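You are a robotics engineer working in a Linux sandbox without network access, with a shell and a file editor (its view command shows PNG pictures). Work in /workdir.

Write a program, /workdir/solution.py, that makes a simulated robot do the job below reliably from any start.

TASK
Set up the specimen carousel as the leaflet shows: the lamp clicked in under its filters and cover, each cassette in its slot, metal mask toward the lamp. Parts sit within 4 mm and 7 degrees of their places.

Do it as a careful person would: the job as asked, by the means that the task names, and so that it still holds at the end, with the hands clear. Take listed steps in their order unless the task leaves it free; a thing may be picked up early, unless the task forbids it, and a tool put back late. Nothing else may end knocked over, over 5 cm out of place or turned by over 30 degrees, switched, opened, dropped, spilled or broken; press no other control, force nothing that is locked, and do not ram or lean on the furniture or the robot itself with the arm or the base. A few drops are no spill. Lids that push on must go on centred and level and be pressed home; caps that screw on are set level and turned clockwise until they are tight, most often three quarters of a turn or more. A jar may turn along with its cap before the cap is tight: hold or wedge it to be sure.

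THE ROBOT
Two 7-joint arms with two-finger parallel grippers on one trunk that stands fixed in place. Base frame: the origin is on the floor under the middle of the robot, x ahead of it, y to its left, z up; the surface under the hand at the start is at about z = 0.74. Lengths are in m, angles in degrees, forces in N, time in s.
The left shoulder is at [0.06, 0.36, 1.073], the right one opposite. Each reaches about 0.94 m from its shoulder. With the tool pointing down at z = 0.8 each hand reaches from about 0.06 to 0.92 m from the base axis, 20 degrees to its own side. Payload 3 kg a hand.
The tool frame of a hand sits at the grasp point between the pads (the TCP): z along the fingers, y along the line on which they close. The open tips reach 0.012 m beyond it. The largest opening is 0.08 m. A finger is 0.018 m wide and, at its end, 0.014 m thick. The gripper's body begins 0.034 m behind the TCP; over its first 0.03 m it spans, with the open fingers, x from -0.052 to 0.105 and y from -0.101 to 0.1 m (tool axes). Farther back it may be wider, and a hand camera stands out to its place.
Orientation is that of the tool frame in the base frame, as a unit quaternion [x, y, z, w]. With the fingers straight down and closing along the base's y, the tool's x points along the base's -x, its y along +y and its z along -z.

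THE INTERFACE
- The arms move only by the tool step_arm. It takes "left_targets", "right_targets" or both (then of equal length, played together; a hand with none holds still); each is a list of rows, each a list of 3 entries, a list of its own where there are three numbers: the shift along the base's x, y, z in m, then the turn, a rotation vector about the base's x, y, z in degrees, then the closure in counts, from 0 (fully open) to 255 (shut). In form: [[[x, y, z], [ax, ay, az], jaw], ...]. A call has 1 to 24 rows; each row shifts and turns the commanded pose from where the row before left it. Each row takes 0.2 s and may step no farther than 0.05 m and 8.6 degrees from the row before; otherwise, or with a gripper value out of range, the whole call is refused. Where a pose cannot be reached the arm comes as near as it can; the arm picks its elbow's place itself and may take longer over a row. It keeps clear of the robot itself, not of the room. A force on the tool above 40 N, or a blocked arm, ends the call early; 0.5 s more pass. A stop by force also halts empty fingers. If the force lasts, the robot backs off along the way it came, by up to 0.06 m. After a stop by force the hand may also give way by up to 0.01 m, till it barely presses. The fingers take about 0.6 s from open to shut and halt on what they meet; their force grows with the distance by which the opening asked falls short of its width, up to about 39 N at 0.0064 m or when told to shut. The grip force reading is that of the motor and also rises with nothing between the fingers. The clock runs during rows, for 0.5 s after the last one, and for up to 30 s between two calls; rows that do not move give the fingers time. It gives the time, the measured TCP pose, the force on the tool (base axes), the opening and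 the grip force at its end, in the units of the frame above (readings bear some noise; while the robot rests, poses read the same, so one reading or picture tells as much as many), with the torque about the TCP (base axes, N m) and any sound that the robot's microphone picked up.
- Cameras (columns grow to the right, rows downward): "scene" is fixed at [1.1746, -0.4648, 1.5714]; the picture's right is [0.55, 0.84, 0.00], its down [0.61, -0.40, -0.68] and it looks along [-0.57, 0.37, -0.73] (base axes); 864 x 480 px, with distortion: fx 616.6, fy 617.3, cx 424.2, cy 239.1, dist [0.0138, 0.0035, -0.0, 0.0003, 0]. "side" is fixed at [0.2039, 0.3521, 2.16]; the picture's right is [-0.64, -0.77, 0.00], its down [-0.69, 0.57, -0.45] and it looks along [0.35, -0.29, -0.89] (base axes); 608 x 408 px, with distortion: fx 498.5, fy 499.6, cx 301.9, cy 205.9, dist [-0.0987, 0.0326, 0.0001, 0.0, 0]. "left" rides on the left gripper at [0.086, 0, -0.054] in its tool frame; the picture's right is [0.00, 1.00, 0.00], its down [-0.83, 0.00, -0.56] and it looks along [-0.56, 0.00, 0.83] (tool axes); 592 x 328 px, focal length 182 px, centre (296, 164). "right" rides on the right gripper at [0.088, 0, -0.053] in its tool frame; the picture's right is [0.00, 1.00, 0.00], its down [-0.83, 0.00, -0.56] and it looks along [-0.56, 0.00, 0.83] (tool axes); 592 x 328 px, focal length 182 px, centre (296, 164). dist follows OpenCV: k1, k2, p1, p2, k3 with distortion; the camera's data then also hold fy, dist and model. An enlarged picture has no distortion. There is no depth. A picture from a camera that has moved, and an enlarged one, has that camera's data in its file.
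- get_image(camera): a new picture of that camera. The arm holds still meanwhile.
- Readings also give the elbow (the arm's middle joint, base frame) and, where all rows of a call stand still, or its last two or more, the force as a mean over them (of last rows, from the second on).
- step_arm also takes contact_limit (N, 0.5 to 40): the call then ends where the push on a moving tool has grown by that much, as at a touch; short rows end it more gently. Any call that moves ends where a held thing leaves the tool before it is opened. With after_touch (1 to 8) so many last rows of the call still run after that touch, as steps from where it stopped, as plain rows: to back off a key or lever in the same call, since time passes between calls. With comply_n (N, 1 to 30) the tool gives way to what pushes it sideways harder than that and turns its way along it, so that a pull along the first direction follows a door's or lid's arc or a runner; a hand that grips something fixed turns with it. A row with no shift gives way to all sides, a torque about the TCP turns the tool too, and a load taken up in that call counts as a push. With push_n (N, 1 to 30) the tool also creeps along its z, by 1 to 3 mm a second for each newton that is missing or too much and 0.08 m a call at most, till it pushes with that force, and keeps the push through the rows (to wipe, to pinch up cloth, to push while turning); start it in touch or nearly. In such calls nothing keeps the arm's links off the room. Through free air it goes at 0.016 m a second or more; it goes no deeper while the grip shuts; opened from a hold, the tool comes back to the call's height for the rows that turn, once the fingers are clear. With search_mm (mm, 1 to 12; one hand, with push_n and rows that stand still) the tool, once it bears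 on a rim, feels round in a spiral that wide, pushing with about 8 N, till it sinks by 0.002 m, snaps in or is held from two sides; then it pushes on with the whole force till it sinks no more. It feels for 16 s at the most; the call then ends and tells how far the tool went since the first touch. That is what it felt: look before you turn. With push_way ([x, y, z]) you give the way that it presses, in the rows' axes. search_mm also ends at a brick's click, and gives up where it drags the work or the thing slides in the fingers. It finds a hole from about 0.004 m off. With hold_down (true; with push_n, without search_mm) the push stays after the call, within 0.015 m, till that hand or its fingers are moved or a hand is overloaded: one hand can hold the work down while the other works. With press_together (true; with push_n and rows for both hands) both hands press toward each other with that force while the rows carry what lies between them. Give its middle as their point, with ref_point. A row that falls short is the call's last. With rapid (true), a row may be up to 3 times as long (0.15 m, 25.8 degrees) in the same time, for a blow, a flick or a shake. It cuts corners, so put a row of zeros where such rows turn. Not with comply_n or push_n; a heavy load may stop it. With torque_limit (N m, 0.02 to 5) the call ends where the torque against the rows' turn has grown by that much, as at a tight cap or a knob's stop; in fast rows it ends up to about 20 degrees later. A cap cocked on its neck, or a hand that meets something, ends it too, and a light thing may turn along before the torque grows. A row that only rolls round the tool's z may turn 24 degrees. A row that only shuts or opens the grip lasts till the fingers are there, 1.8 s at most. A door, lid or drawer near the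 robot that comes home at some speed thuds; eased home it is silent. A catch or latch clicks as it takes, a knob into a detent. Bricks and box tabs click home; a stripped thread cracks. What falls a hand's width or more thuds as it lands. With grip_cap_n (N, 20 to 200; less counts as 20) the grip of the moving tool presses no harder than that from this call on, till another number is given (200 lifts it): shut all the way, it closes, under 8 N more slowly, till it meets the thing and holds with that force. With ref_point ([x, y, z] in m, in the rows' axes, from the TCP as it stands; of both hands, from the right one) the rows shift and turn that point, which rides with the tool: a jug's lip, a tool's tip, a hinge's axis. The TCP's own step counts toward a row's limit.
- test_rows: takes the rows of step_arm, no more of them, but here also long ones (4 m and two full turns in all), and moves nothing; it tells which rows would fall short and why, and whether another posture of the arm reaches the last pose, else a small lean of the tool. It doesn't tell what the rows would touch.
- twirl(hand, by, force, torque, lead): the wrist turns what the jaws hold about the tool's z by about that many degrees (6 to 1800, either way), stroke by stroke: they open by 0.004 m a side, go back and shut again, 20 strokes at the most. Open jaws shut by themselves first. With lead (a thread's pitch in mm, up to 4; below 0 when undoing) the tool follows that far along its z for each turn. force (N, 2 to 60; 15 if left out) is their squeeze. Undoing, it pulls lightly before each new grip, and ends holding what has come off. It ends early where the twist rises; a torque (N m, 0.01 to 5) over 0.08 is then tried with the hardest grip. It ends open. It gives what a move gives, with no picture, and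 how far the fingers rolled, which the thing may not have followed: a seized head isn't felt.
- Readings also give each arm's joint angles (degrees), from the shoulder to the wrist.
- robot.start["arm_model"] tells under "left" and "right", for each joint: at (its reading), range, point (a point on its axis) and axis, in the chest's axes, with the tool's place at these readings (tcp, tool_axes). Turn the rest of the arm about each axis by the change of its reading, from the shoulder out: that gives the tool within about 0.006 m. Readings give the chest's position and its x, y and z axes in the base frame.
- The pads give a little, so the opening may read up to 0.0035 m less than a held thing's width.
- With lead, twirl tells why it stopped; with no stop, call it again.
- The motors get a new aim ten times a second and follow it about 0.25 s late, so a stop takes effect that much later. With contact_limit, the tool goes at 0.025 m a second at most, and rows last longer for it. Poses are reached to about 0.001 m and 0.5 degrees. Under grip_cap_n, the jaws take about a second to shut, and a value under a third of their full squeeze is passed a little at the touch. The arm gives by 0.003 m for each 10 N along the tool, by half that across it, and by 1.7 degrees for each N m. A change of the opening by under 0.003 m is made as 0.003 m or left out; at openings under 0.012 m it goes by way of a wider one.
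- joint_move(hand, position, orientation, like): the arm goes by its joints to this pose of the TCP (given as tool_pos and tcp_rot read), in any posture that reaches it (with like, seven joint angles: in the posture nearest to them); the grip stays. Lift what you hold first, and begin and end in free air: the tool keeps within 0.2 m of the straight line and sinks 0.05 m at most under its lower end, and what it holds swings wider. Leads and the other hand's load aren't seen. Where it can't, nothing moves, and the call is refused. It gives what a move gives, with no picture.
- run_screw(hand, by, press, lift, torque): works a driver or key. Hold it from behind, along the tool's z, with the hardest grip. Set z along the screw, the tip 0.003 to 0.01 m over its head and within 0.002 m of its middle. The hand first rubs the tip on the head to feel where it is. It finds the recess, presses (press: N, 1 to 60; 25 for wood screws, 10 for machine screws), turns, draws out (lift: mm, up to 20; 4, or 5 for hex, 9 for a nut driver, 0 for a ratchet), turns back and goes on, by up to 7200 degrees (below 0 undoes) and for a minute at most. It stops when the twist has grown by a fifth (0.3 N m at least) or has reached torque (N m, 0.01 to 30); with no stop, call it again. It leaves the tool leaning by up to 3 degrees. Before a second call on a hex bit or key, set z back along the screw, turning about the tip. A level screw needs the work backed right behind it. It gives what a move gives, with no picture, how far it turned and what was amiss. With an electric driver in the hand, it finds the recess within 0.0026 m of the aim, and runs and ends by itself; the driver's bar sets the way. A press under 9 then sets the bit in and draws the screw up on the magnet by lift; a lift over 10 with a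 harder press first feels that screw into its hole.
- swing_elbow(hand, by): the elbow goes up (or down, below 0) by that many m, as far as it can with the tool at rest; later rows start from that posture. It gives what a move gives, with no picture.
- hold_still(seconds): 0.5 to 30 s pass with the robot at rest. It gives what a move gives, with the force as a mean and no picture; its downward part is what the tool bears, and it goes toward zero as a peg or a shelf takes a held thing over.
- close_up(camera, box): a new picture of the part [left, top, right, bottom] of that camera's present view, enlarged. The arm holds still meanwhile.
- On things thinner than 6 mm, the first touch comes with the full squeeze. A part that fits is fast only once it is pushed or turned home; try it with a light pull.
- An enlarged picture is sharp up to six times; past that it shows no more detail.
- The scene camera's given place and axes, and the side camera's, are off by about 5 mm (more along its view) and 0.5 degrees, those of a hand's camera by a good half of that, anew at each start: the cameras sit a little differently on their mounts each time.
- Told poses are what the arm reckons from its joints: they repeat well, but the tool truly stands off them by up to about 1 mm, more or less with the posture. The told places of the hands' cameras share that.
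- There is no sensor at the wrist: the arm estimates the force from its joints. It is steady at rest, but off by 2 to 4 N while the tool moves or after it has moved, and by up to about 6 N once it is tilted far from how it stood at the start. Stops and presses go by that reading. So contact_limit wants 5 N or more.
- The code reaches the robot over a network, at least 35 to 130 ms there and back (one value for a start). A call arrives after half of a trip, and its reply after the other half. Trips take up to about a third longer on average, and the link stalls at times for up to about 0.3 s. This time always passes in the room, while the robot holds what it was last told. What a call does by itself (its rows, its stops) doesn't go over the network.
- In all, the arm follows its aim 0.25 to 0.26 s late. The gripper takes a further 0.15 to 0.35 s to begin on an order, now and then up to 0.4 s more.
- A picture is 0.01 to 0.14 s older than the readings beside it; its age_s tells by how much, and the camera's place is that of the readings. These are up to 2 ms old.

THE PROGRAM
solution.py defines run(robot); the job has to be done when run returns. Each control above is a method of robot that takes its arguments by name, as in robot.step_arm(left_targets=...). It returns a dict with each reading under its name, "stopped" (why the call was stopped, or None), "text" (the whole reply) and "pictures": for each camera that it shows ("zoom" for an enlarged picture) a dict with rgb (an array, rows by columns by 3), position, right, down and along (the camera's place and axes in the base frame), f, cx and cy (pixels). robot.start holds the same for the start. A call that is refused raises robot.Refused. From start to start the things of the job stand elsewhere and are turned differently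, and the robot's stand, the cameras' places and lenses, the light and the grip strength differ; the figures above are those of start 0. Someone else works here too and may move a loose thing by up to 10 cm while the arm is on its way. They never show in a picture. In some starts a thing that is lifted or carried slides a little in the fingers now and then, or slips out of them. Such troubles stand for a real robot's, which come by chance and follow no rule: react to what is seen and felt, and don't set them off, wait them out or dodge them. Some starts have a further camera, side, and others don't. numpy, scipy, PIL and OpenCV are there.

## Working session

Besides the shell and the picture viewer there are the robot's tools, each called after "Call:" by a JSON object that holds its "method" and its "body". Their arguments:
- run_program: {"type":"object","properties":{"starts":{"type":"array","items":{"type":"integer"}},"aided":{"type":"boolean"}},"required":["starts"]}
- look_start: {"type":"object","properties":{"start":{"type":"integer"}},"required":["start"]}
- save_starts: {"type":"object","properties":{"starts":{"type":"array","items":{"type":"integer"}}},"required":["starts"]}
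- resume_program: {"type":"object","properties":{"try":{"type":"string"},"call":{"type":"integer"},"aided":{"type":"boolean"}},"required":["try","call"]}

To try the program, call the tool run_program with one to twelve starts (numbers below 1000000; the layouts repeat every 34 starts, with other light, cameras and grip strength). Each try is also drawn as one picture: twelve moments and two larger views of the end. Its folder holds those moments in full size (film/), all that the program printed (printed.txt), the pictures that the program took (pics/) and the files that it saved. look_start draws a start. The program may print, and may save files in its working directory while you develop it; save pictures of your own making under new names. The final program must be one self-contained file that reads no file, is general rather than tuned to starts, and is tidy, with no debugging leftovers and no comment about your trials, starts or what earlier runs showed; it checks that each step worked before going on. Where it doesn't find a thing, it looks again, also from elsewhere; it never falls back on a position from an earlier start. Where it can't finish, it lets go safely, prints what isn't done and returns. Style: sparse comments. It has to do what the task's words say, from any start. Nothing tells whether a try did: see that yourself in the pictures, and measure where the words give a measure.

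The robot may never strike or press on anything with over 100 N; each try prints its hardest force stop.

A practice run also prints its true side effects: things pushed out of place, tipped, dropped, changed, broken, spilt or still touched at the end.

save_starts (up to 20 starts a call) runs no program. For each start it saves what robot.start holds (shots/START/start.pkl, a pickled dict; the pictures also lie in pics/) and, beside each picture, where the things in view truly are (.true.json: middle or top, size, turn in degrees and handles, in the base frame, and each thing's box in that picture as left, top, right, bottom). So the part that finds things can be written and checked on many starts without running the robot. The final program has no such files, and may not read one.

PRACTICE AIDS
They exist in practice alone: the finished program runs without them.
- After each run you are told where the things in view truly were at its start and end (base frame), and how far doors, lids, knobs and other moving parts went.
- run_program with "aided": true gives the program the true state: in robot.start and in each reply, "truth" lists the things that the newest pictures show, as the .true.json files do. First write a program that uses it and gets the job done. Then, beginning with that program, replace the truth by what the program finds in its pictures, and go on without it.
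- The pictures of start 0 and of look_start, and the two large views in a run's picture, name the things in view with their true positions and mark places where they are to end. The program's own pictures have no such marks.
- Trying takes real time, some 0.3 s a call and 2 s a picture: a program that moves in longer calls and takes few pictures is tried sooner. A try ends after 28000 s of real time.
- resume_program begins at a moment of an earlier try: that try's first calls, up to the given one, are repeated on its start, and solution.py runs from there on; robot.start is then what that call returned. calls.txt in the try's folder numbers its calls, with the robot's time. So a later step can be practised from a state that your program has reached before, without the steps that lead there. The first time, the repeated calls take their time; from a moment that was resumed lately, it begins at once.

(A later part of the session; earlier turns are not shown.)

Call:
{"method": "run_program", "body": {"starts": [33968,52945,13029,81093,50001,76022,2808,9821,77792,76820,23120,78568]}}

```text
start 33968: the program ran to its end; ended at 1930 s after 1477 calls; force stops 0; side effects: none; picture: runs/058_start33968/film.png
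truly, at the start (base frame, m): specimen carousel middle [0.68, -0.092, 0.769], turned -167.0 degrees; panel cassette middle [0.494, 0.223, 0.76], turned 94.0 degrees; swatch cassette middle [0.657, 0.164, 0.756], turned 144.0 degrees; swatch cassette middle [0.756, 0.139, 0.754], turned -131.0 degrees; swatch cassette middle [0.526, 0.276, 0.756], turned 159.0 degrees; swatch cassette middle [0.484, 0.031, 0.746], turned -101.0 degrees; swatch cassette middle [0.55, 0.092, 0.753], turned 156.0 degrees; swatch cassette middle [0.628, 0.214, 0.765], turned 34.0 degrees; swatch cassette middle [0.645, 0.047, 0.758], turned 16.0 degrees; swatch cassette middle [0.791, 0.251, 0.75], turned 55.0 degrees; narrow filter middle [0.66, -0.315, 0.792], turned 52.0 degrees; wide filter middle [0.693, -0.407, 0.801], turned 88.0 degrees; lamp cover middle [0.547, -0.307, 0.759], turned 78.0 degrees; xenon lamp middle [0.588, -0.403, 0.791], turned 88.0 degrees; parts tray middle [0.615, 0.16, 0.75], turned 78.0 degrees; leaflet middle [0.364, -0.427, 0.873], turned 89.0 degrees
truly, at the end (base frame, m): specimen carousel middle [0.68, -0.092, 0.769], turned -167.0 degrees; panel cassette middle [0.638, -0.03, 0.83], turned 34.0 degrees; swatch cassette middle [0.608, -0.072, 0.83], turned 73.0 degrees; swatch cassette middle [0.61, -0.124, 0.83], turned 114.0 degrees; swatch cassette middle [0.646, -0.162, 0.83], turned 154.0 degrees; swatch cassette middle [0.697, -0.168, 0.83], turned -166.0 degrees; swatch cassette middle [0.741, -0.139, 0.83], turned -127.0 degrees; swatch cassette middle [0.756, -0.089, 0.83], turned -86.0 degrees; swatch cassette middle [0.735, -0.042, 0.83], turned -46.0 degrees; swatch cassette middle [0.689, -0.019, 0.83], turned -7.0 degrees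; narrow filter middle [0.68, -0.094, 0.829], turned 71.0 degrees; wide filter middle [0.68, -0.094, 0.831], turned 138.0 degrees; lamp cover middle [0.68, -0.095, 0.893], turned 57.0 degrees; xenon lamp middle [0.68, -0.094, 0.83], turned 119.0 degrees; leaflet middle [0.364, -0.427, 0.873], turned 89.0 degrees
no hand gets at the lamp
the purple cassette slipped out of the left hand
the yellow cassette is caught in the cloth
the pink cassette slipped out of the left hand
the pink cassette slipped out of the left hand
The carousel is set up.

start 52945: the program ran to its end; ended at 1272 s after 1036 calls; force stops 0; side effects: none; picture: runs/058_start52945/film.png
truly, at the start (base frame, m): specimen carousel middle [0.638, 0.089, 0.769], turned 12.0 degrees; panel cassette middle [0.772, -0.121, 0.759], turned 71.0 degrees; swatch cassette middle [0.776, -0.187, 0.754], turned 32.0 degrees; swatch cassette middle [0.562, -0.103, 0.764], turned -173.0 degrees; swatch cassette middle [0.662, -0.278, 0.757], turned 1.0 degrees; swatch cassette middle [0.59, -0.206, 0.751], turned -160.0 degrees; swatch cassette middle [0.483, -0.137, 0.752], turned 119.0 degrees; swatch cassette middle [0.669, -0.241, 0.76], turned -9.0 degrees; swatch cassette middle [0.643, -0.124, 0.757], turned -84.0 degrees; swatch cassette middle [0.538, -0.294, 0.754], turned -46.0 degrees; narrow filter middle [0.669, 0.345, 0.792], turned -111.0 degrees; wide filter middle [0.535, 0.386, 0.801], turned -87.0 degrees; lamp cover middle [0.716, 0.265, 0.759], turned 38.0 degrees; xenon lamp middle [0.639, 0.392, 0.791], turned -87.0 degrees; parts tray middle [0.613, 0.335, 0.749], turned -87.0 degrees; parts tray middle [0.635, -0.16, 0.75], turned -90.0 degrees
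truly, at the end (base frame, m): specimen carousel middle [0.638, 0.089, 0.769], turned 12.0 degrees; panel cassette middle [0.678, 0.025, 0.83], turned -148.0 degrees; swatch cassette middle [0.71, 0.067, 0.83], turned -108.0 degrees; swatch cassette middle [0.708, 0.119, 0.83], turned -68.0 degrees; swatch cassette middle [0.674, 0.157, 0.83], turned -28.0 degrees; swatch cassette middle [0.622, 0.165, 0.83], turned 12.0 degrees; swatch cassette middle [0.578, 0.137, 0.83], turned 52.0 degrees; swatch cassette middle [0.562, 0.088, 0.83], turned 92.0 degrees; swatch cassette middle [0.581, 0.04, 0.83], turned 132.0 degrees; swatch cassette middle [0.627, 0.016, 0.83], turned 172.0 degrees; narrow filter middle [0.638, 0.091, 0.829], turned -138.0 degrees; wide filter middle [0.638, 0.091, 0.831], turned 167.0 degrees; lamp cover middle [0.637, 0.091, 0.893], turned 22.0 degrees; xenon lamp middle [0.638, 0.09, 0.83], turned -121.0 degrees
the wide filter slipped out of the left hand
the black cassette isn't where it was
the purple cassette slipped out of the right hand
the blue cassette slipped out of the right hand
the blue cassette slipped out of the right hand
The carousel is set up.

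start 13029: the program ran to its end; ended at 1073 s after 853 calls; force stops 0; side effects: none; picture: runs/058_start13029/film.png
truly, at the start (base frame, m): specimen carousel middle [0.638, 0.089, 0.769], turned 12.0 degrees; panel cassette middle [0.772, -0.121, 0.759], turned 71.0 degrees; swatch cassette middle [0.776, -0.187, 0.754], turned 32.0 degrees; swatch cassette middle [0.562, -0.103, 0.764], turned -173.0 degrees; swatch cassette middle [0.662, -0.278, 0.757], turned 1.0 degrees; swatch cassette middle [0.59, -0.206, 0.751], turned -160.0 degrees; swatch cassette middle [0.483, -0.137, 0.752], turned 119.0 degrees; swatch cassette middle [0.669, -0.241, 0.76], turned -9.0 degrees; swatch cassette middle [0.643, -0.124, 0.757], turned -84.0 degrees; swatch cassette middle [0.538, -0.294, 0.754], turned -46.0 degrees; narrow filter middle [0.669, 0.345, 0.792], turned -111.0 degrees; wide filter middle [0.535, 0.386, 0.801], turned -87.0 degrees; lamp cover middle [0.716, 0.265, 0.759], turned 38.0 degrees; xenon lamp middle [0.639, 0.392, 0.791], turned -87.0 degrees; teal t-shirt middle [0.679, -0.396, 0.771], its own corners (two of the hem, then the upper outer ends) [[0.69, -0.428, 0.749], [0.697, -0.402, 0.741], [0.764, -0.337, 0.741], [0.579, -0.423, 0.742]], the middle of its top edge [0.661, -0.352, 0.742], 22% lying open; parts tray middle [0.635, -0.16, 0.75], turned -90.0 degrees
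truly, at the end (base frame, m): specimen carousel middle [0.638, 0.089, 0.769], turned 12.0 degrees; panel cassette middle [0.678, 0.026, 0.83], turned -148.0 degrees; swatch cassette middle [0.71, 0.067, 0.83], turned -108.0 degrees; swatch cassette middle [0.708, 0.118, 0.83], turned -68.0 degrees; swatch cassette middle [0.674, 0.157, 0.83], turned -28.0 degrees; swatch cassette middle [0.623, 0.165, 0.83], turned 12.0 degrees; swatch cassette middle [0.578, 0.137, 0.83], turned 52.0 degrees; swatch cassette middle [0.562, 0.088, 0.83], turned 92.0 degrees; swatch cassette middle [0.582, 0.04, 0.83], turned 132.0 degrees; swatch cassette middle [0.628, 0.015, 0.83], turned 172.0 degrees; narrow filter middle [0.637, 0.091, 0.829], turned -126.0 degrees; wide filter middle [0.639, 0.09, 0.831], turned -101.0 degrees; lamp cover middle [0.639, 0.091, 0.893], turned 13.0 degrees; xenon lamp middle [0.638, 0.09, 0.83], turned -113.0 degrees
the pink cassette slipped out of the left hand
The carousel is set up.

start 81093: the program ran to its end; ended at 1168 s after 935 calls; force stops 0; side effects: none; picture: runs/058_start81093/film.png
truly, at the start (base frame, m): specimen carousel middle [0.725, -0.055, 0.769], turned -90.0 degrees; panel cassette middle [0.763, -0.264, 0.761], turned 67.0 degrees; swatch cassette middle [0.781, -0.217, 0.753], turned -161.0 degrees; swatch cassette middle [0.65, -0.235, 0.801], turned -90.0 degrees; swatch cassette middle [0.727, -0.391, 0.765], turned -159.0 degrees; swatch cassette middle [0.876, -0.211, 0.752], turned -175.0 degrees; swatch cassette middle [0.739, -0.442, 0.757], turned -130.0 degrees; swatch cassette middle [0.685, -0.351, 0.755], turned -14.0 degrees; swatch cassette middle [0.842, -0.326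, 0.76], turned 111.0 degrees; swatch cassette middle [0.589, -0.425, 0.752], turned 29.0 degrees; narrow filter middle [0.783, 0.078, 0.787], turned 13.0 degrees; wide filter middle [0.559, 0.226, 0.796], turned -100.0 degrees; lamp cover middle [0.776, 0.235, 0.759], turned -87.0 degrees; xenon lamp middle [0.742, 0.29, 0.791], turned -88.0 degrees; parts tray middle [0.735, -0.31, 0.75], turned -90.0 degrees; teal t-shirt middle [0.779, -0.547, 0.77], its own corners (two of the hem, then the upper outer ends) [[0.79, -0.578, 0.748], [0.797, -0.552, 0.741], [0.867, -0.488, 0.741], [0.679, -0.573, 0.742]], the middle of its top edge [0.762, -0.503, 0.742], 22% lying open
truly, at the end (base frame, m): specimen carousel middle [0.725, -0.055, 0.769], turned -90.0 degrees; panel cassette middle [0.655, -0.081, 0.83], turned 110.0 degrees; swatch cassette middle [0.688, -0.121, 0.83], turned 150.0 degrees; swatch cassette middle [0.739, -0.13, 0.83], turned -170.0 degrees; swatch cassette middle [0.784, -0.104, 0.83], turned -130.0 degrees; swatch cassette middle [0.802, -0.055, 0.83], turned -90.0 degrees; swatch cassette middle [0.784, -0.006, 0.83], turned -50.0 degrees; swatch cassette middle [0.739, 0.02, 0.83], turned -10.0 degrees; swatch cassette middle [0.688, 0.011, 0.83], turned 30.0 degrees; swatch cassette middle [0.655, -0.029, 0.83], turned 70.0 degrees; narrow filter middle [0.726, -0.055, 0.829], turned -1.0 degrees; wide filter middle [0.726, -0.055, 0.831], turned -113.0 degrees; lamp cover middle [0.727, -0.056, 0.893], turned -90.0 degrees; xenon lamp middle [0.726, -0.055, 0.83], turned -118.0 degrees
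The carousel is set up.

start 50001: the program ran to its end; ended at 1039 s after 807 calls; force stops 0; side effects: none; picture: runs/058_start50001/film.png
truly, at the start (base frame, m): specimen carousel middle [0.669, 0.013, 0.769], turned 2.0 degrees; panel cassette middle [0.608, -0.272, 0.761], turned 54.0 degrees; swatch cassette middle [0.59, -0.34, 0.753], turned -167.0 degrees; swatch cassette middle [0.667, -0.314, 0.751], turned 3.0 degrees; swatch cassette middle [0.8, -0.373, 0.746], turned -31.0 degrees; swatch cassette middle [0.494, -0.226, 0.753], turned -166.0 degrees; swatch cassette middle [0.68, -0.178, 0.753], turned 23.0 degrees; swatch cassette middle [0.788, -0.131, 0.751], turned -54.0 degrees; swatch cassette middle [0.557, -0.239, 0.764], turned 158.0 degrees; swatch cassette middle [0.487, -0.304, 0.753], turned -85.0 degrees; narrow filter middle [0.596, 0.19, 0.792], turned 159.0 degrees; wide filter middle [0.592, 0.279, 0.801], turned 17.0 degrees; lamp cover middle [0.733, 0.329, 0.759], turned -65.0 degrees; xenon lamp middle [0.657, 0.307, 0.791], turned -96.0 degrees; parts tray middle [0.635, -0.26, 0.75], turned -90.0 degrees; leaflet middle [0.89, 0.305, 0.873], turned -90.0 degrees
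truly, at the end (base frame, m): specimen carousel middle [0.669, 0.013, 0.769], turned 2.0 degrees; panel cassette middle [0.698, -0.056, 0.83], turned -158.0 degrees; swatch cassette middle [0.736, -0.021, 0.83], turned -118.0 degrees; swatch cassette middle [0.744, 0.03, 0.83], turned -78.0 degrees; swatch cassette middle [0.716, 0.074, 0.83], turned -38.0 degrees; swatch cassette middle [0.667, 0.09, 0.83], turned 1.0 degrees; swatch cassette middle [0.619, 0.071, 0.83], turned 42.0 degrees; swatch cassette middle [0.594, 0.025, 0.83], turned 82.0 degrees; swatch cassette middle [0.605, -0.025, 0.83], turned 122.0 degrees; swatch cassette middle [0.646, -0.057, 0.83], turned 162.0 degrees; narrow filter middle [0.669, 0.015, 0.829], turned 139.0 degrees; wide filter middle [0.67, 0.015, 0.831], turned 22.0 degrees; lamp cover middle [0.67, 0.015, 0.893], turned -106.0 degrees; xenon lamp middle [0.669, 0.015, 0.83], turned -139.0 degrees
The carousel is set up.

start 76022: the program ran to its end; ended at 928 s after 706 calls; force stops 0; side effects: none; picture: runs/058_start76022/film.png
truly, at the start (base frame, m): specimen carousel middle [0.617, -0.113, 0.769], turned 84.0 degrees; panel cassette middle [0.776, 0.084, 0.751], turned -92.0 degrees; swatch cassette middle [0.465, 0.21, 0.753], turned -118.0 degrees; swatch cassette middle [0.661, 0.069, 0.753], turned -13.0 degrees; swatch cassette middle [0.502, 0.317, 0.756], turned 3.0 degrees; swatch cassette middle [0.595, 0.2, 0.762], turned 67.0 degrees; swatch cassette middle [0.582, 0.214, 0.751], turned 9.0 degrees; swatch cassette middle [0.588, 0.256, 0.762], turned 76.0 degrees; swatch cassette middle [0.54, 0.149, 0.763], turned 72.0 degrees; swatch cassette middle [0.76, 0.353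, 0.746], turned 68.0 degrees; narrow filter middle [0.609, -0.277, 0.792], turned 160.0 degrees; wide filter middle [0.783, -0.363, 0.796], turned 15.0 degrees; lamp cover middle [0.508, -0.309, 0.759], turned 5.0 degrees; xenon lamp middle [0.574, -0.411, 0.791], turned 91.0 degrees; parts tray middle [0.615, 0.16, 0.75], turned 90.0 degrees; teal t-shirt middle [0.572, 0.398, 0.769], its own corners (two of the hem, then the upper outer ends) [[0.56, 0.428, 0.748], [0.554, 0.402, 0.741], [0.485, 0.338, 0.741], [0.672, 0.423, 0.742]], the middle of its top edge [0.588, 0.352, 0.742], 22% lying open
truly, at the end (base frame, m): specimen carousel middle [0.617, -0.113, 0.769], turned 84.0 degrees; panel cassette middle [0.689, -0.095, 0.83], turned -76.0 degrees; swatch cassette middle [0.66, -0.052, 0.83], turned -36.0 degrees; swatch cassette middle [0.611, -0.037, 0.83], turned 4.0 degrees; swatch cassette middle [0.563, -0.059, 0.83], turned 43.0 degrees; swatch cassette middle [0.54, -0.105, 0.83], turned 84.0 degrees; swatch cassette middle [0.552, -0.156, 0.83], turned 124.0 degrees; swatch cassette middle [0.594, -0.186, 0.83], turned 164.0 degrees; swatch cassette middle [0.646, -0.182, 0.83], turned -156.0 degrees; swatch cassette middle [0.683, -0.147, 0.83], turned -116.0 degrees; narrow filter middle [0.616, -0.113, 0.829], turned 166.0 degrees; wide filter middle [0.616, -0.114, 0.831], turned 40.0 degrees; lamp cover middle [0.616, -0.114, 0.893], turned 11.0 degrees; xenon lamp middle [0.615, -0.113, 0.83], turned 138.0 degrees; leaflet middle [0.36, -0.405, 0.873], turned 90.0 degrees
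The carousel is set up.

start 2808: the program ran to its end; ended at 1060 s after 838 calls; force stops 0; side effects: none; picture: runs/058_start2808/film.png
truly, at the start (base frame, m): specimen carousel middle [0.551, 0.117, 0.769], turned 178.0 degrees; panel cassette middle [0.677, -0.148, 0.751], turned -163.0 degrees; swatch cassette middle [0.696, -0.025, 0.752], turned 90.0 degrees; swatch cassette middle [0.598, -0.025, 0.753], turned 177.0 degrees; swatch cassette middle [0.743, -0.077, 0.76], turned 104.0 degrees; swatch cassette middle [0.777, -0.194, 0.754], turned -138.0 degrees; swatch cassette middle [0.646, -0.267, 0.76], turned 57.0 degrees; swatch cassette middle [0.733, -0.238, 0.764], turned -95.0 degrees; swatch cassette middle [0.49, -0.147, 0.753], turned 43.0 degrees; swatch cassette middle [0.538, -0.303, 0.751], turned -65.0 degrees; narrow filter middle [0.581, 0.275, 0.792], turned 116.0 degrees; wide filter middle [0.438, 0.363, 0.796], turned -11.0 degrees; lamp cover middle [0.606, 0.392, 0.759], turned 159.0 degrees; xenon lamp middle [0.665, 0.405, 0.791], turned -90.0 degrees; parts tray middle [0.635, -0.16, 0.75], turned -90.0 degrees; parts tray middle [0.635, 0.35, 0.749], turned -90.0 degrees
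truly, at the end (base frame, m): specimen carousel middle [0.551, 0.117, 0.769], turned 178.0 degrees; panel cassette middle [0.528, 0.188, 0.83], turned 18.0 degrees; swatch cassette middle [0.487, 0.156, 0.83], turned 58.0 degrees; swatch cassette middle [0.476, 0.106, 0.83], turned 98.0 degrees; swatch cassette middle [0.5, 0.06, 0.83], turned 138.0 degrees; swatch cassette middle [0.548, 0.04, 0.83], turned 178.0 degrees; swatch cassette middle [0.598, 0.056, 0.83], turned -142.0 degrees; swatch cassette middle [0.625, 0.101, 0.83], turned -102.0 degrees; swatch cassette middle [0.618, 0.152, 0.83], turned -62.0 degrees; swatch cassette middle [0.579, 0.186, 0.83], turned -22.0 degrees; narrow filter middle [0.552, 0.116, 0.829], turned 98.0 degrees; wide filter middle [0.551, 0.116, 0.831], turned -16.0 degrees; lamp cover middle [0.551, 0.116, 0.893], turned 123.0 degrees; xenon lamp middle [0.551, 0.116, 0.83], turned -129.0 degrees
the fingers missed the teal cassette
The carousel is set up.

start 9821: the program ran to its end; ended at 1065 s after 815 calls; force stops 0; side effects: none; picture: runs/058_start9821/film.png
truly, at the start (base frame, m): specimen carousel middle [0.675, 0.045, 0.769], turned -90.0 degrees; panel cassette middle [0.54, -0.091, 0.752], turned -164.0 degrees; swatch cassette middle [0.704, -0.155, 0.759], turned 173.0 degrees; swatch cassette middle [0.803, -0.141, 0.755], turned -11.0 degrees; swatch cassette middle [0.728, -0.217, 0.751], turned -32.0 degrees; swatch cassette middle [0.622, -0.184, 0.761], turned 156.0 degrees; swatch cassette middle [0.71, -0.342, 0.755], turned 160.0 degrees; swatch cassette middle [0.652, -0.229, 0.751], turned 11.0 degrees; swatch cassette middle [0.629, -0.119, 0.761], turned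 171.0 degrees; swatch cassette middle [0.546, -0.266, 0.755], turned -72.0 degrees; narrow filter middle [0.668, 0.169, 0.787], turned -174.0 degrees; wide filter middle [0.48, 0.287, 0.796], turned -57.0 degrees; lamp cover middle [0.705, 0.257, 0.759], turned 145.0 degrees; xenon lamp middle [0.715, 0.355, 0.791], turned -90.0 degrees; parts tray middle [0.685, 0.3, 0.749], turned -90.0 degrees; parts tray middle [0.685, -0.21, 0.75], turned -90.0 degrees
truly, at the end (base frame, m): specimen carousel middle [0.675, 0.045, 0.769], turned -90.0 degrees; panel cassette middle [0.605, 0.019, 0.83], turned 110.0 degrees; swatch cassette middle [0.638, -0.021, 0.83], turned 150.0 degrees; swatch cassette middle [0.689, -0.03, 0.83], turned -169.0 degrees; swatch cassette middle [0.734, -0.003, 0.83], turned -130.0 degrees; swatch cassette middle [0.752, 0.045, 0.83], turned -90.0 degrees; swatch cassette middle [0.734, 0.094, 0.83], turned -50.0 degrees; swatch cassette middle [0.69, 0.119, 0.83], turned -10.0 degrees; swatch cassette middle [0.639, 0.111, 0.83], turned 30.0 degrees; swatch cassette middle [0.605, 0.071, 0.83], turned 70.0 degrees; narrow filter middle [0.677, 0.045, 0.829], turned 172.0 degrees; wide filter middle [0.676, 0.044, 0.831], turned -82.0 degrees; lamp cover middle [0.676, 0.044, 0.893], turned 140.0 degrees; xenon lamp middle [0.676, 0.045, 0.83], turned -112.0 degrees
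the black cassette didn't go in
The carousel is set up.

start 77792: the program ran to its end; ended at 1136 s after 848 calls; force stops 0; side effects: none; picture: runs/058_start77792/film.png
truly, at the start (base frame, m): specimen carousel middle [0.655, -0.04, 0.769], turned -84.0 degrees; panel cassette middle [0.747, -0.379, 0.754], turned -174.0 degrees; swatch cassette middle [0.619, -0.453, 0.757], turned -167.0 degrees; swatch cassette middle [0.762, -0.315, 0.764], turned 106.0 degrees; swatch cassette middle [0.681, -0.243, 0.753], turned -16.0 degrees; swatch cassette middle [0.618, -0.185, 0.752], turned -104.0 degrees; swatch cassette middle [0.515, -0.226, 0.756], turned 171.0 degrees; swatch cassette middle [0.778, -0.238, 0.752], turned 167.0 degrees; swatch cassette middle [0.589, -0.292, 0.751], turned 13.0 degrees; swatch cassette middle [0.521, -0.454, 0.753], turned 15.0 degrees; narrow filter middle [0.661, 0.171, 0.792], turned -41.0 degrees; wide filter middle [0.405, 0.194, 0.796], turned -100.0 degrees; lamp cover middle [0.734, 0.17, 0.759], turned -1.0 degrees; xenon lamp middle [0.665, 0.255, 0.791], turned -90.0 degrees; parts tray middle [0.635, 0.2, 0.749], turned -90.0 degrees; parts tray middle [0.632, -0.32, 0.75], turned -90.0 degrees
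truly, at the end (base frame, m): specimen carousel middle [0.655, -0.039, 0.769], turned -84.0 degrees; panel cassette middle [0.588, -0.073, 0.83], turned 115.0 degrees; swatch cassette middle [0.625, -0.109, 0.83], turned 156.0 degrees; swatch cassette middle [0.677, -0.113, 0.83], turned -164.0 degrees; swatch cassette middle [0.719, -0.082, 0.83], turned -124.0 degrees; swatch cassette middle [0.732, -0.031, 0.83], turned -84.0 degrees; swatch cassette middle [0.71, 0.015, 0.83], turned -44.0 degrees; swatch cassette middle [0.662, 0.037, 0.83], turned -5.0 degrees; swatch cassette middle [0.614, 0.021, 0.83], turned 36.0 degrees; swatch cassette middle [0.583, -0.02, 0.83], turned 76.0 degrees; narrow filter middle [0.656, -0.039, 0.829], turned -80.0 degrees; wide filter middle [0.657, -0.039, 0.831], turned -148.0 degrees; lamp cover middle [0.657, -0.039, 0.893], turned -13.0 degrees; xenon lamp middle [0.657, -0.039, 0.83], turned -114.0 degrees
no hand gets at the lamp
The carousel is set up.

start 76820: the program ran to its end; ended at 1239 s after 961 calls; force stops 0; side effects: none; picture: runs/058_start76820/film.png
truly, at the start (base frame, m): specimen carousel middle [0.663, 0.005, 0.769], turned -2.0 degrees; panel cassette middle [0.738, -0.224, 0.759], turned 106.0 degrees; swatch cassette middle [0.741, -0.15, 0.766], turned -62.0 degrees; swatch cassette middle [0.684, -0.321, 0.753], turned 171.0 degrees; swatch cassette middle [0.903, -0.331, 0.751], turned -110.0 degrees; swatch cassette middle [0.76, -0.156, 0.755], turned -132.0 degrees; swatch cassette middle [0.885, -0.128, 0.75], turned 75.0 degrees; swatch cassette middle [0.849, -0.261, 0.76], turned 79.0 degrees; swatch cassette middle [0.773, -0.349, 0.754], turned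 170.0 degrees; swatch cassette middle [0.616, -0.363, 0.756], turned 19.0 degrees; narrow filter middle [0.658, 0.162, 0.792], turned 57.0 degrees; wide filter middle [0.515, 0.253, 0.796], turned -171.0 degrees; lamp cover middle [0.812, 0.17, 0.759], turned -60.0 degrees; xenon lamp middle [0.765, 0.305, 0.791], turned -90.0 degrees; parts tray middle [0.735, 0.25, 0.749], turned -90.0 degrees; parts tray middle [0.735, -0.26, 0.75], turned -90.0 degrees
truly, at the end (base frame, m): specimen carousel middle [0.663, 0.005, 0.769], turned -2.0 degrees; panel cassette middle [0.686, -0.066, 0.83], turned -162.0 degrees; swatch cassette middle [0.727, -0.034, 0.83], turned -122.0 degrees; swatch cassette middle [0.738, 0.017, 0.83], turned -82.0 degrees; swatch cassette middle [0.714, 0.062, 0.83], turned -42.0 degrees; swatch cassette middle [0.665, 0.082, 0.83], turned -2.0 degrees; swatch cassette middle [0.615, 0.066, 0.83], turned 38.0 degrees; swatch cassette middle [0.588, 0.021, 0.83], turned 79.0 degrees; swatch cassette middle [0.596, -0.03, 0.83], turned 118.0 degrees; swatch cassette middle [0.635, -0.065, 0.83], turned 158.0 degrees; narrow filter middle [0.663, 0.006, 0.829], turned 49.0 degrees; wide filter middle [0.663, 0.006, 0.831], turned 136.0 degrees; lamp cover middle [0.662, 0.006, 0.893], turned -79.0 degrees; xenon lamp middle [0.663, 0.006, 0.83], turned -124.0 degrees
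the narrow filter didn't go in
the orange cassette isn't where it was
the purple cassette didn't go in
the yellow cassette slipped out of the right hand
the pink cassette slipped out of the right hand
The carousel is set up.

start 23120: the program ran to its end; ended at 1254 s after 1016 calls; force stops 0; side effects: none; picture: runs/058_start23120/film.png
truly, at the start (base frame, m): specimen carousel middle [0.655, -0.04, 0.769], turned -84.0 degrees; panel cassette middle [0.747, -0.379, 0.754], turned -174.0 degrees; swatch cassette middle [0.619, -0.453, 0.757], turned -167.0 degrees; swatch cassette middle [0.762, -0.315, 0.764], turned 106.0 degrees; swatch cassette middle [0.681, -0.243, 0.753], turned -16.0 degrees; swatch cassette middle [0.618, -0.185, 0.752], turned -104.0 degrees; swatch cassette middle [0.515, -0.226, 0.756], turned 171.0 degrees; swatch cassette middle [0.778, -0.238, 0.752], turned 167.0 degrees; swatch cassette middle [0.589, -0.292, 0.751], turned 13.0 degrees; swatch cassette middle [0.521, -0.454, 0.753], turned 15.0 degrees; narrow filter middle [0.661, 0.171, 0.792], turned -41.0 degrees; wide filter middle [0.405, 0.194, 0.796], turned -100.0 degrees; lamp cover middle [0.734, 0.17, 0.759], turned -1.0 degrees; xenon lamp middle [0.665, 0.255, 0.791], turned -90.0 degrees; parts tray middle [0.635, 0.2, 0.749], turned -90.0 degrees; teal t-shirt middle [0.678, -0.546, 0.77], its own corners (two of the hem, then the upper outer ends) [[0.69, -0.578, 0.749], [0.697, -0.552, 0.741], [0.765, -0.488, 0.741], [0.579, -0.573, 0.742]], the middle of its top edge [0.663, -0.502, 0.742], 22% lying open
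truly, at the end (base frame, m): specimen carousel middle [0.655, -0.04, 0.769], turned -84.0 degrees; panel cassette middle [0.588, -0.072, 0.83], turned 116.0 degrees; swatch cassette middle [0.626, -0.108, 0.83], turned 156.0 degrees; swatch cassette middle [0.677, -0.113, 0.83], turned -164.0 degrees; swatch cassette middle [0.719, -0.082, 0.83], turned -125.0 degrees; swatch cassette middle [0.732, -0.032, 0.83], turned -84.0 degrees; swatch cassette middle [0.709, 0.015, 0.83], turned -45.0 degrees; swatch cassette middle [0.662, 0.036, 0.83], turned -4.0 degrees; swatch cassette middle [0.612, 0.023, 0.83], turned 36.0 degrees; swatch cassette middle [0.584, -0.02, 0.83], turned 76.0 degrees; narrow filter middle [0.657, -0.04, 0.829], turned -41.0 degrees; wide filter middle [0.657, -0.039, 0.831], turned -121.0 degrees; lamp cover middle [0.656, -0.039, 0.893], turned -16.0 degrees; xenon lamp middle [0.657, -0.039, 0.83], turned -113.0 degrees
the blue cassette isn't where it was
the lamp isn't where it was
The carousel is set up.

start 78568: the program ran to its end; ended at 3463 s after 3544 calls; force stops 0; side effects: none; picture: runs/058_start78568/film.png
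truly, at the start (base frame, m): specimen carousel middle [0.721, -0.009, 0.769], turned -83.0 degrees; panel cassette middle [0.658, -0.408, 0.753], turned 157.0 degrees; swatch cassette middle [0.774, -0.238, 0.751], turned 7.0 degrees; swatch cassette middle [0.688, -0.445, 0.748], turned 179.0 degrees; swatch cassette middle [0.795, -0.12, 0.753], turned 159.0 degrees; swatch cassette middle [0.779, -0.354, 0.753], turned -4.0 degrees; swatch cassette middle [0.697, -0.244, 0.751], turned 170.0 degrees; swatch cassette middle [0.586, -0.287, 0.753], turned -110.0 degrees; swatch cassette middle [0.676, -0.223, 0.763], turned 72.0 degrees; swatch cassette middle [0.579, -0.342, 0.752], turned -109.0 degrees; narrow filter middle [0.625, 0.174, 0.792], turned -166.0 degrees; wide filter middle [0.523, 0.25, 0.796], turned -143.0 degrees; lamp cover middle [0.785, 0.2, 0.759], turned -90.0 degrees; xenon lamp middle [0.765, 0.305, 0.791], turned -90.0 degrees; parts tray middle [0.735, -0.26, 0.75], turned -90.0 degrees; teal t-shirt middle [0.778, -0.498, 0.769], its own corners (two of the hem, then the upper outer ends) [[0.79, -0.528, 0.748], [0.797, -0.502, 0.741], [0.865, -0.438, 0.741], [0.679, -0.523, 0.741]], the middle of its top edge [0.761, -0.453, 0.742], 22% lying open
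truly, at the end (base frame, m): specimen carousel middle [0.721, -0.009, 0.769], turned -83.0 degrees; panel cassette middle [0.655, -0.043, 0.83], turned 117.0 degrees; swatch cassette middle [0.693, -0.079, 0.83], turned 157.0 degrees; swatch cassette middle [0.744, -0.082, 0.83], turned -163.0 degrees; swatch cassette middle [0.786, -0.051, 0.83], turned -123.0 degrees; swatch cassette middle [0.798, -0.001, 0.83], turned -83.0 degrees; swatch cassette middle [0.775, 0.046, 0.83], turned -44.0 degrees; swatch cassette middle [0.726, 0.066, 0.83], turned -3.0 degrees; swatch cassette middle [0.678, 0.052, 0.83], turned 37.0 degrees; swatch cassette middle [0.649, 0.008, 0.83], turned 77.0 degrees; narrow filter middle [0.723, -0.009, 0.829], turned 136.0 degrees; wide filter middle [0.722, -0.009, 0.831], turned 144.0 degrees; lamp cover middle [0.785, 0.2, 0.759], turned -90.0 degrees; xenon lamp middle [0.723, -0.009, 0.83], turned -104.0 degrees
the wide filter slipped out of the left hand
the wide filter isn't where it was
the wide filter wasn't found
the wide filter wasn't found
the wide filter wasn't found
the wide filter isn't where it was
the wide filter isn't where it was
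the wide filter isn't where it was
the fingers missed the teal cassette
the pink cassette slipped out of the left hand
the pink cassette can't be made out in the left hand
the pink cassette can't be made out in the left hand
the pink cassette can't be made out in the left hand
the pink cassette can't be made out in the left hand
the pink cassette didn't go in
the wide filter wasn't found
the wide filter wasn't found
the wide filter wasn't found
the wide filter wasn't found
the wide filter wasn't found
the wide filter wasn't found
the wide filter slipped out of the right hand
the wide filter wasn't found
the wide filter wasn't found
the wide filter wasn't found
the wide filter wasn't found
the wide filter wasn't found
the wide filter wasn't found
the wide filter wasn't found
the wide filter wasn't found
the wide filter wasn't found
Not done: wide filter, cover
```

```bash
cd /workdir; ls runs/058_start78568; cat runs/058_start78568/printed.txt | head -5; wc -l runs/058_start78568/calls.txt; ls runs/058_start78568/film; ls -la --time-style=full-iso runs/058_start*/film.png | awk '{print $7,$9}'
```

```text
calls.txt
film
film.png
pics
printed.txt
solution.py
the wide filter slipped out of the left hand
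the wide filter isn't where it was
the wide filter wasn't found
the wide filter wasn't found
the wide filter wasn't found
3542 runs/058_start78568/calls.txt
00_0s.png
01_51s.png
02_170s.png
03_269s.png
04_437s.png
05_907s.png
06_1116s.png
07_1525s.png
08_1878s.png
09_2313s.png
10_3182s.png
11_3463s.png
00:00:00.000000000 runs/058_start13029/film.png
00:00:00.000000000 runs/058_start23120/film.png
00:00:00.000000000 runs/058_start2808/film.png
00:00:00.000000000 runs/058_start33968/film.png
00:00:00.000000000 runs/058_start50001/film.png
00:00:00.000000000 runs/058_start52945/film.png
00:00:00.000000000 runs/058_start76022/film.png
00:00:00.000000000 runs/058_start76820/film.png
00:00:00.000000000 runs/058_start77792/film.png
00:00:00.000000000 runs/058_start78568/film.png
00:00:00.000000000 runs/058_start81093/film.png
00:00:00.000000000 runs/058_start9821/film.png
```

View /workdir/runs/058_start78568/film.png

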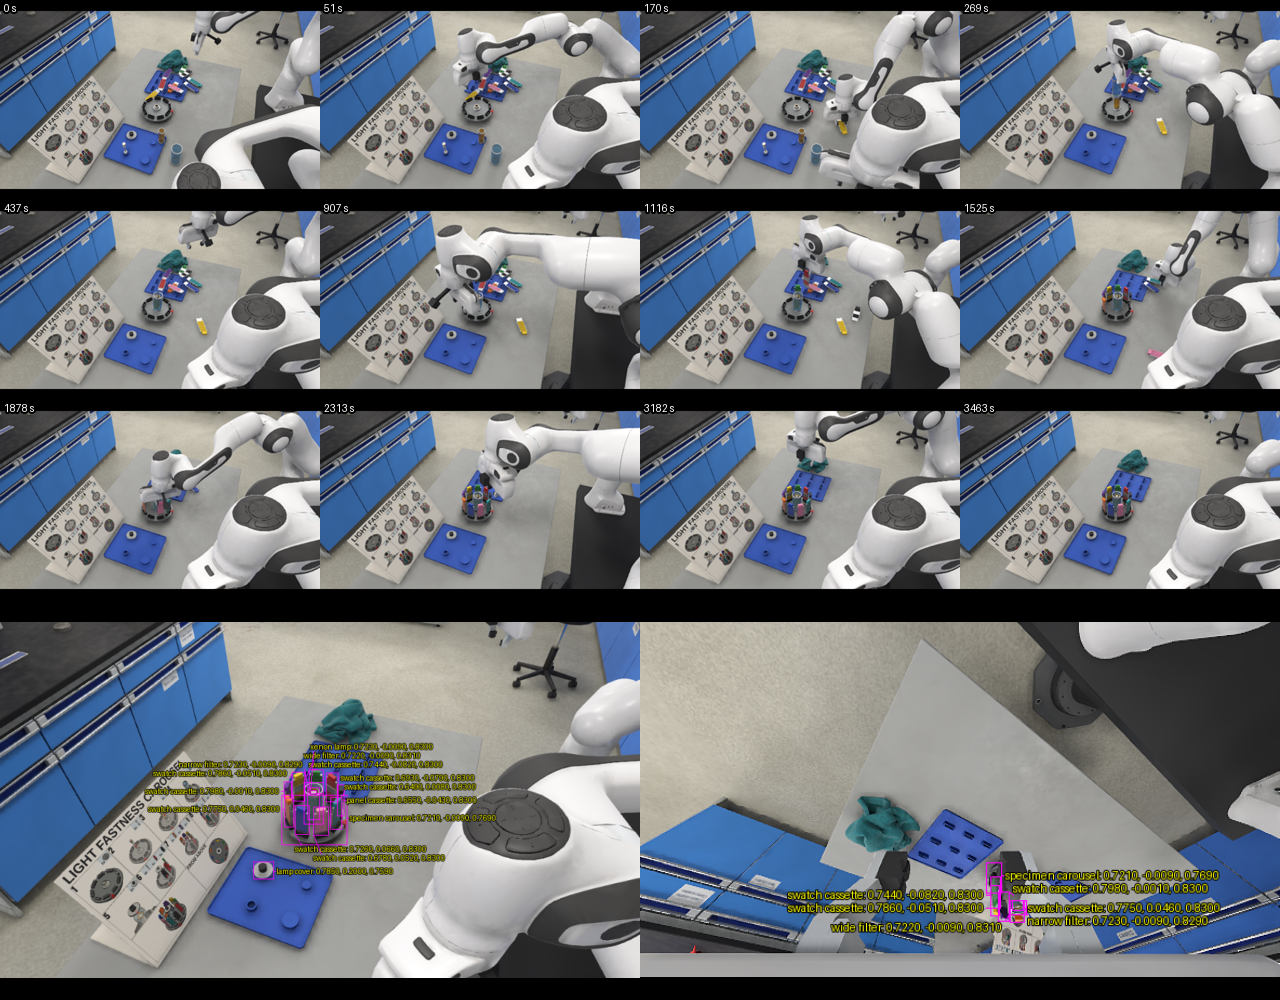

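```bash
cd /workdir && cat > v/endcheck.py <<'EOF'
import numpy as np
# carousel x y yaw | nine cassettes x y yaw (all z .830) | narrow, wide, cover, lamp x y (all z as seated); mm, degrees
D={33968:"680 -92 -167|638 -30 34 608 -72 73 610 -124 114 646 -162 154 697 -168 -166 741 -139 -127 756 -89 -86 735 -42 -46 689 -19 -7|680 -94 680 -94 680 -95 680 -94",
52945:"638 89 12|678 25 -148 710 67 -108 708 119 -68 674 157 -28 622 165 12 578 137 52 562 88 92 581 40 132 627 16 172|638 91 638 91 637 91 638 90",
13029:"638 89 12|678 26 -148 710 67 -108 708 118 -68 674 157 -28 623 165 12 578 137 52 562 88 92 582 40 132 628 15 172|637 91 639 90 639 91 638 90",
81093:"725 -55 -90|655 -81 110 688 -121 150 739 -130 -170 784 -104 -130 802 -55 -90 784 -6 -50 739 20 -10 688 11 30 655 -29 70|726 -55 726 -55 727 -56 726 -55",
50001:"669 13 2|698 -56 -158 736 -21 -118 744 30 -78 716 74 -38 667 90 1 619 71 42 594 25 82 605 -25 122 646 -57 162|669 15 670 15 670 15 669 15",
76022:"617 -113 84|689 -95 -76 660 -52 -36 611 -37 4 563 -59 43 540 -105 84 552 -156 124 594 -186 164 646 -182 -156 683 -147 -116|616 -113 616 -114 616 -114 615 -113",
2808:"551 117 178|528 188 18 487 156 58 476 106 98 500 60 138 548 40 178 598 56 -142 625 101 -102 618 152 -62 579 186 -22|552 116 551 116 551 116 551 116",
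9821:"675 45 -90|605 19 110 638 -21 150 689 -30 -169 734 -3 -130 752 45 -90 734 94 -50 690 119 -10 639 111 30 605 71 70|677 45 676 44 676 44 676 45",
77792:"655 -39 -84|588 -73 115 625 -109 156 677 -113 -164 719 -82 -124 732 -31 -84 710 15 -44 662 37 -5 614 21 36 583 -20 76|656 -39 657 -39 657 -39 657 -39",
76820:"663 5 -2|686 -66 -162 727 -34 -122 738 17 -82 714 62 -42 665 82 -2 615 66 38 588 21 79 596 -30 118 635 -65 158|663 6 663 6 662 6 663 6",
23120:"655 -40 -84|588 -72 116 626 -108 156 677 -113 -164 719 -82 -125 732 -32 -84 709 15 -45 662 36 -4 612 23 36 584 -20 76|657 -40 657 -39 656 -39 657 -39"}
h=lambda a:np.c_[np.cos(np.radians(a)),np.sin(np.radians(a))]
for n,s in D.items():
    c,k,t=[np.array(x.split(),float) for x in s.split('|')]; k=k.reshape(9,3); t=t.reshape(4,2)
    axis=c[:2]-1.5*h(c[2]-90)[0]; yaw=c[2]-160+40*np.arange(9)
    print(n,'cassettes %.1f mm %.0f deg, tower %.1f mm'%(np.linalg.norm(k[:,:2]-axis-76*h(yaw+90),axis=1).max(),np.abs((k[:,2]-yaw+180)%360-180).max(),np.linalg.norm(t-axis,axis=1).max()))
EOF
python3 v/endcheck.py; cmp solution.py runs/058_start2808/solution.py && echo same
```

```text
33968 cassettes 1.1 mm 1 deg, tower 1.6 mm
52945 cassettes 1.0 mm 0 deg, tower 0.9 mm
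13029 cassettes 1.1 mm 0 deg, tower 1.4 mm
81093 cassettes 0.7 mm 0 deg, tower 1.1 mm
50001 cassettes 0.9 mm 1 deg, tower 1.2 mm
76022 cassettes 1.2 mm 1 deg, tower 1.3 mm
2808 cassettes 1.3 mm 0 deg, tower 1.2 mm
9821 cassettes 1.1 mm 1 deg, tower 1.1 mm
77792 cassettes 2.7 mm 1 deg, tower 0.5 mm
76820 cassettes 1.5 mm 1 deg, tower 1.2 mm
23120 cassettes 1.9 mm 1 deg, tower 1.0 mm
same
```

View /workdir/runs/058_start76820/film.png

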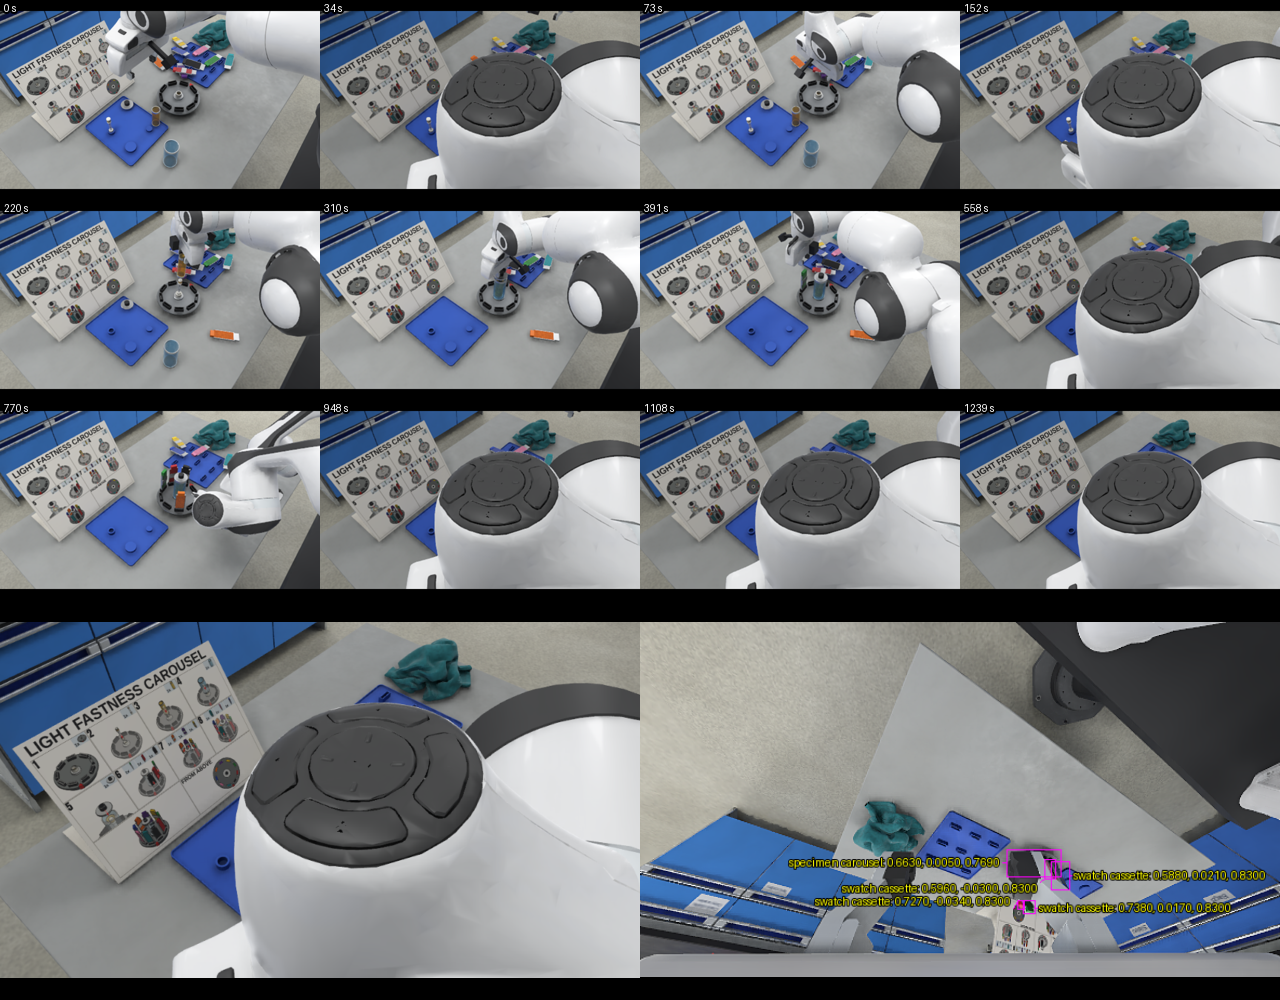

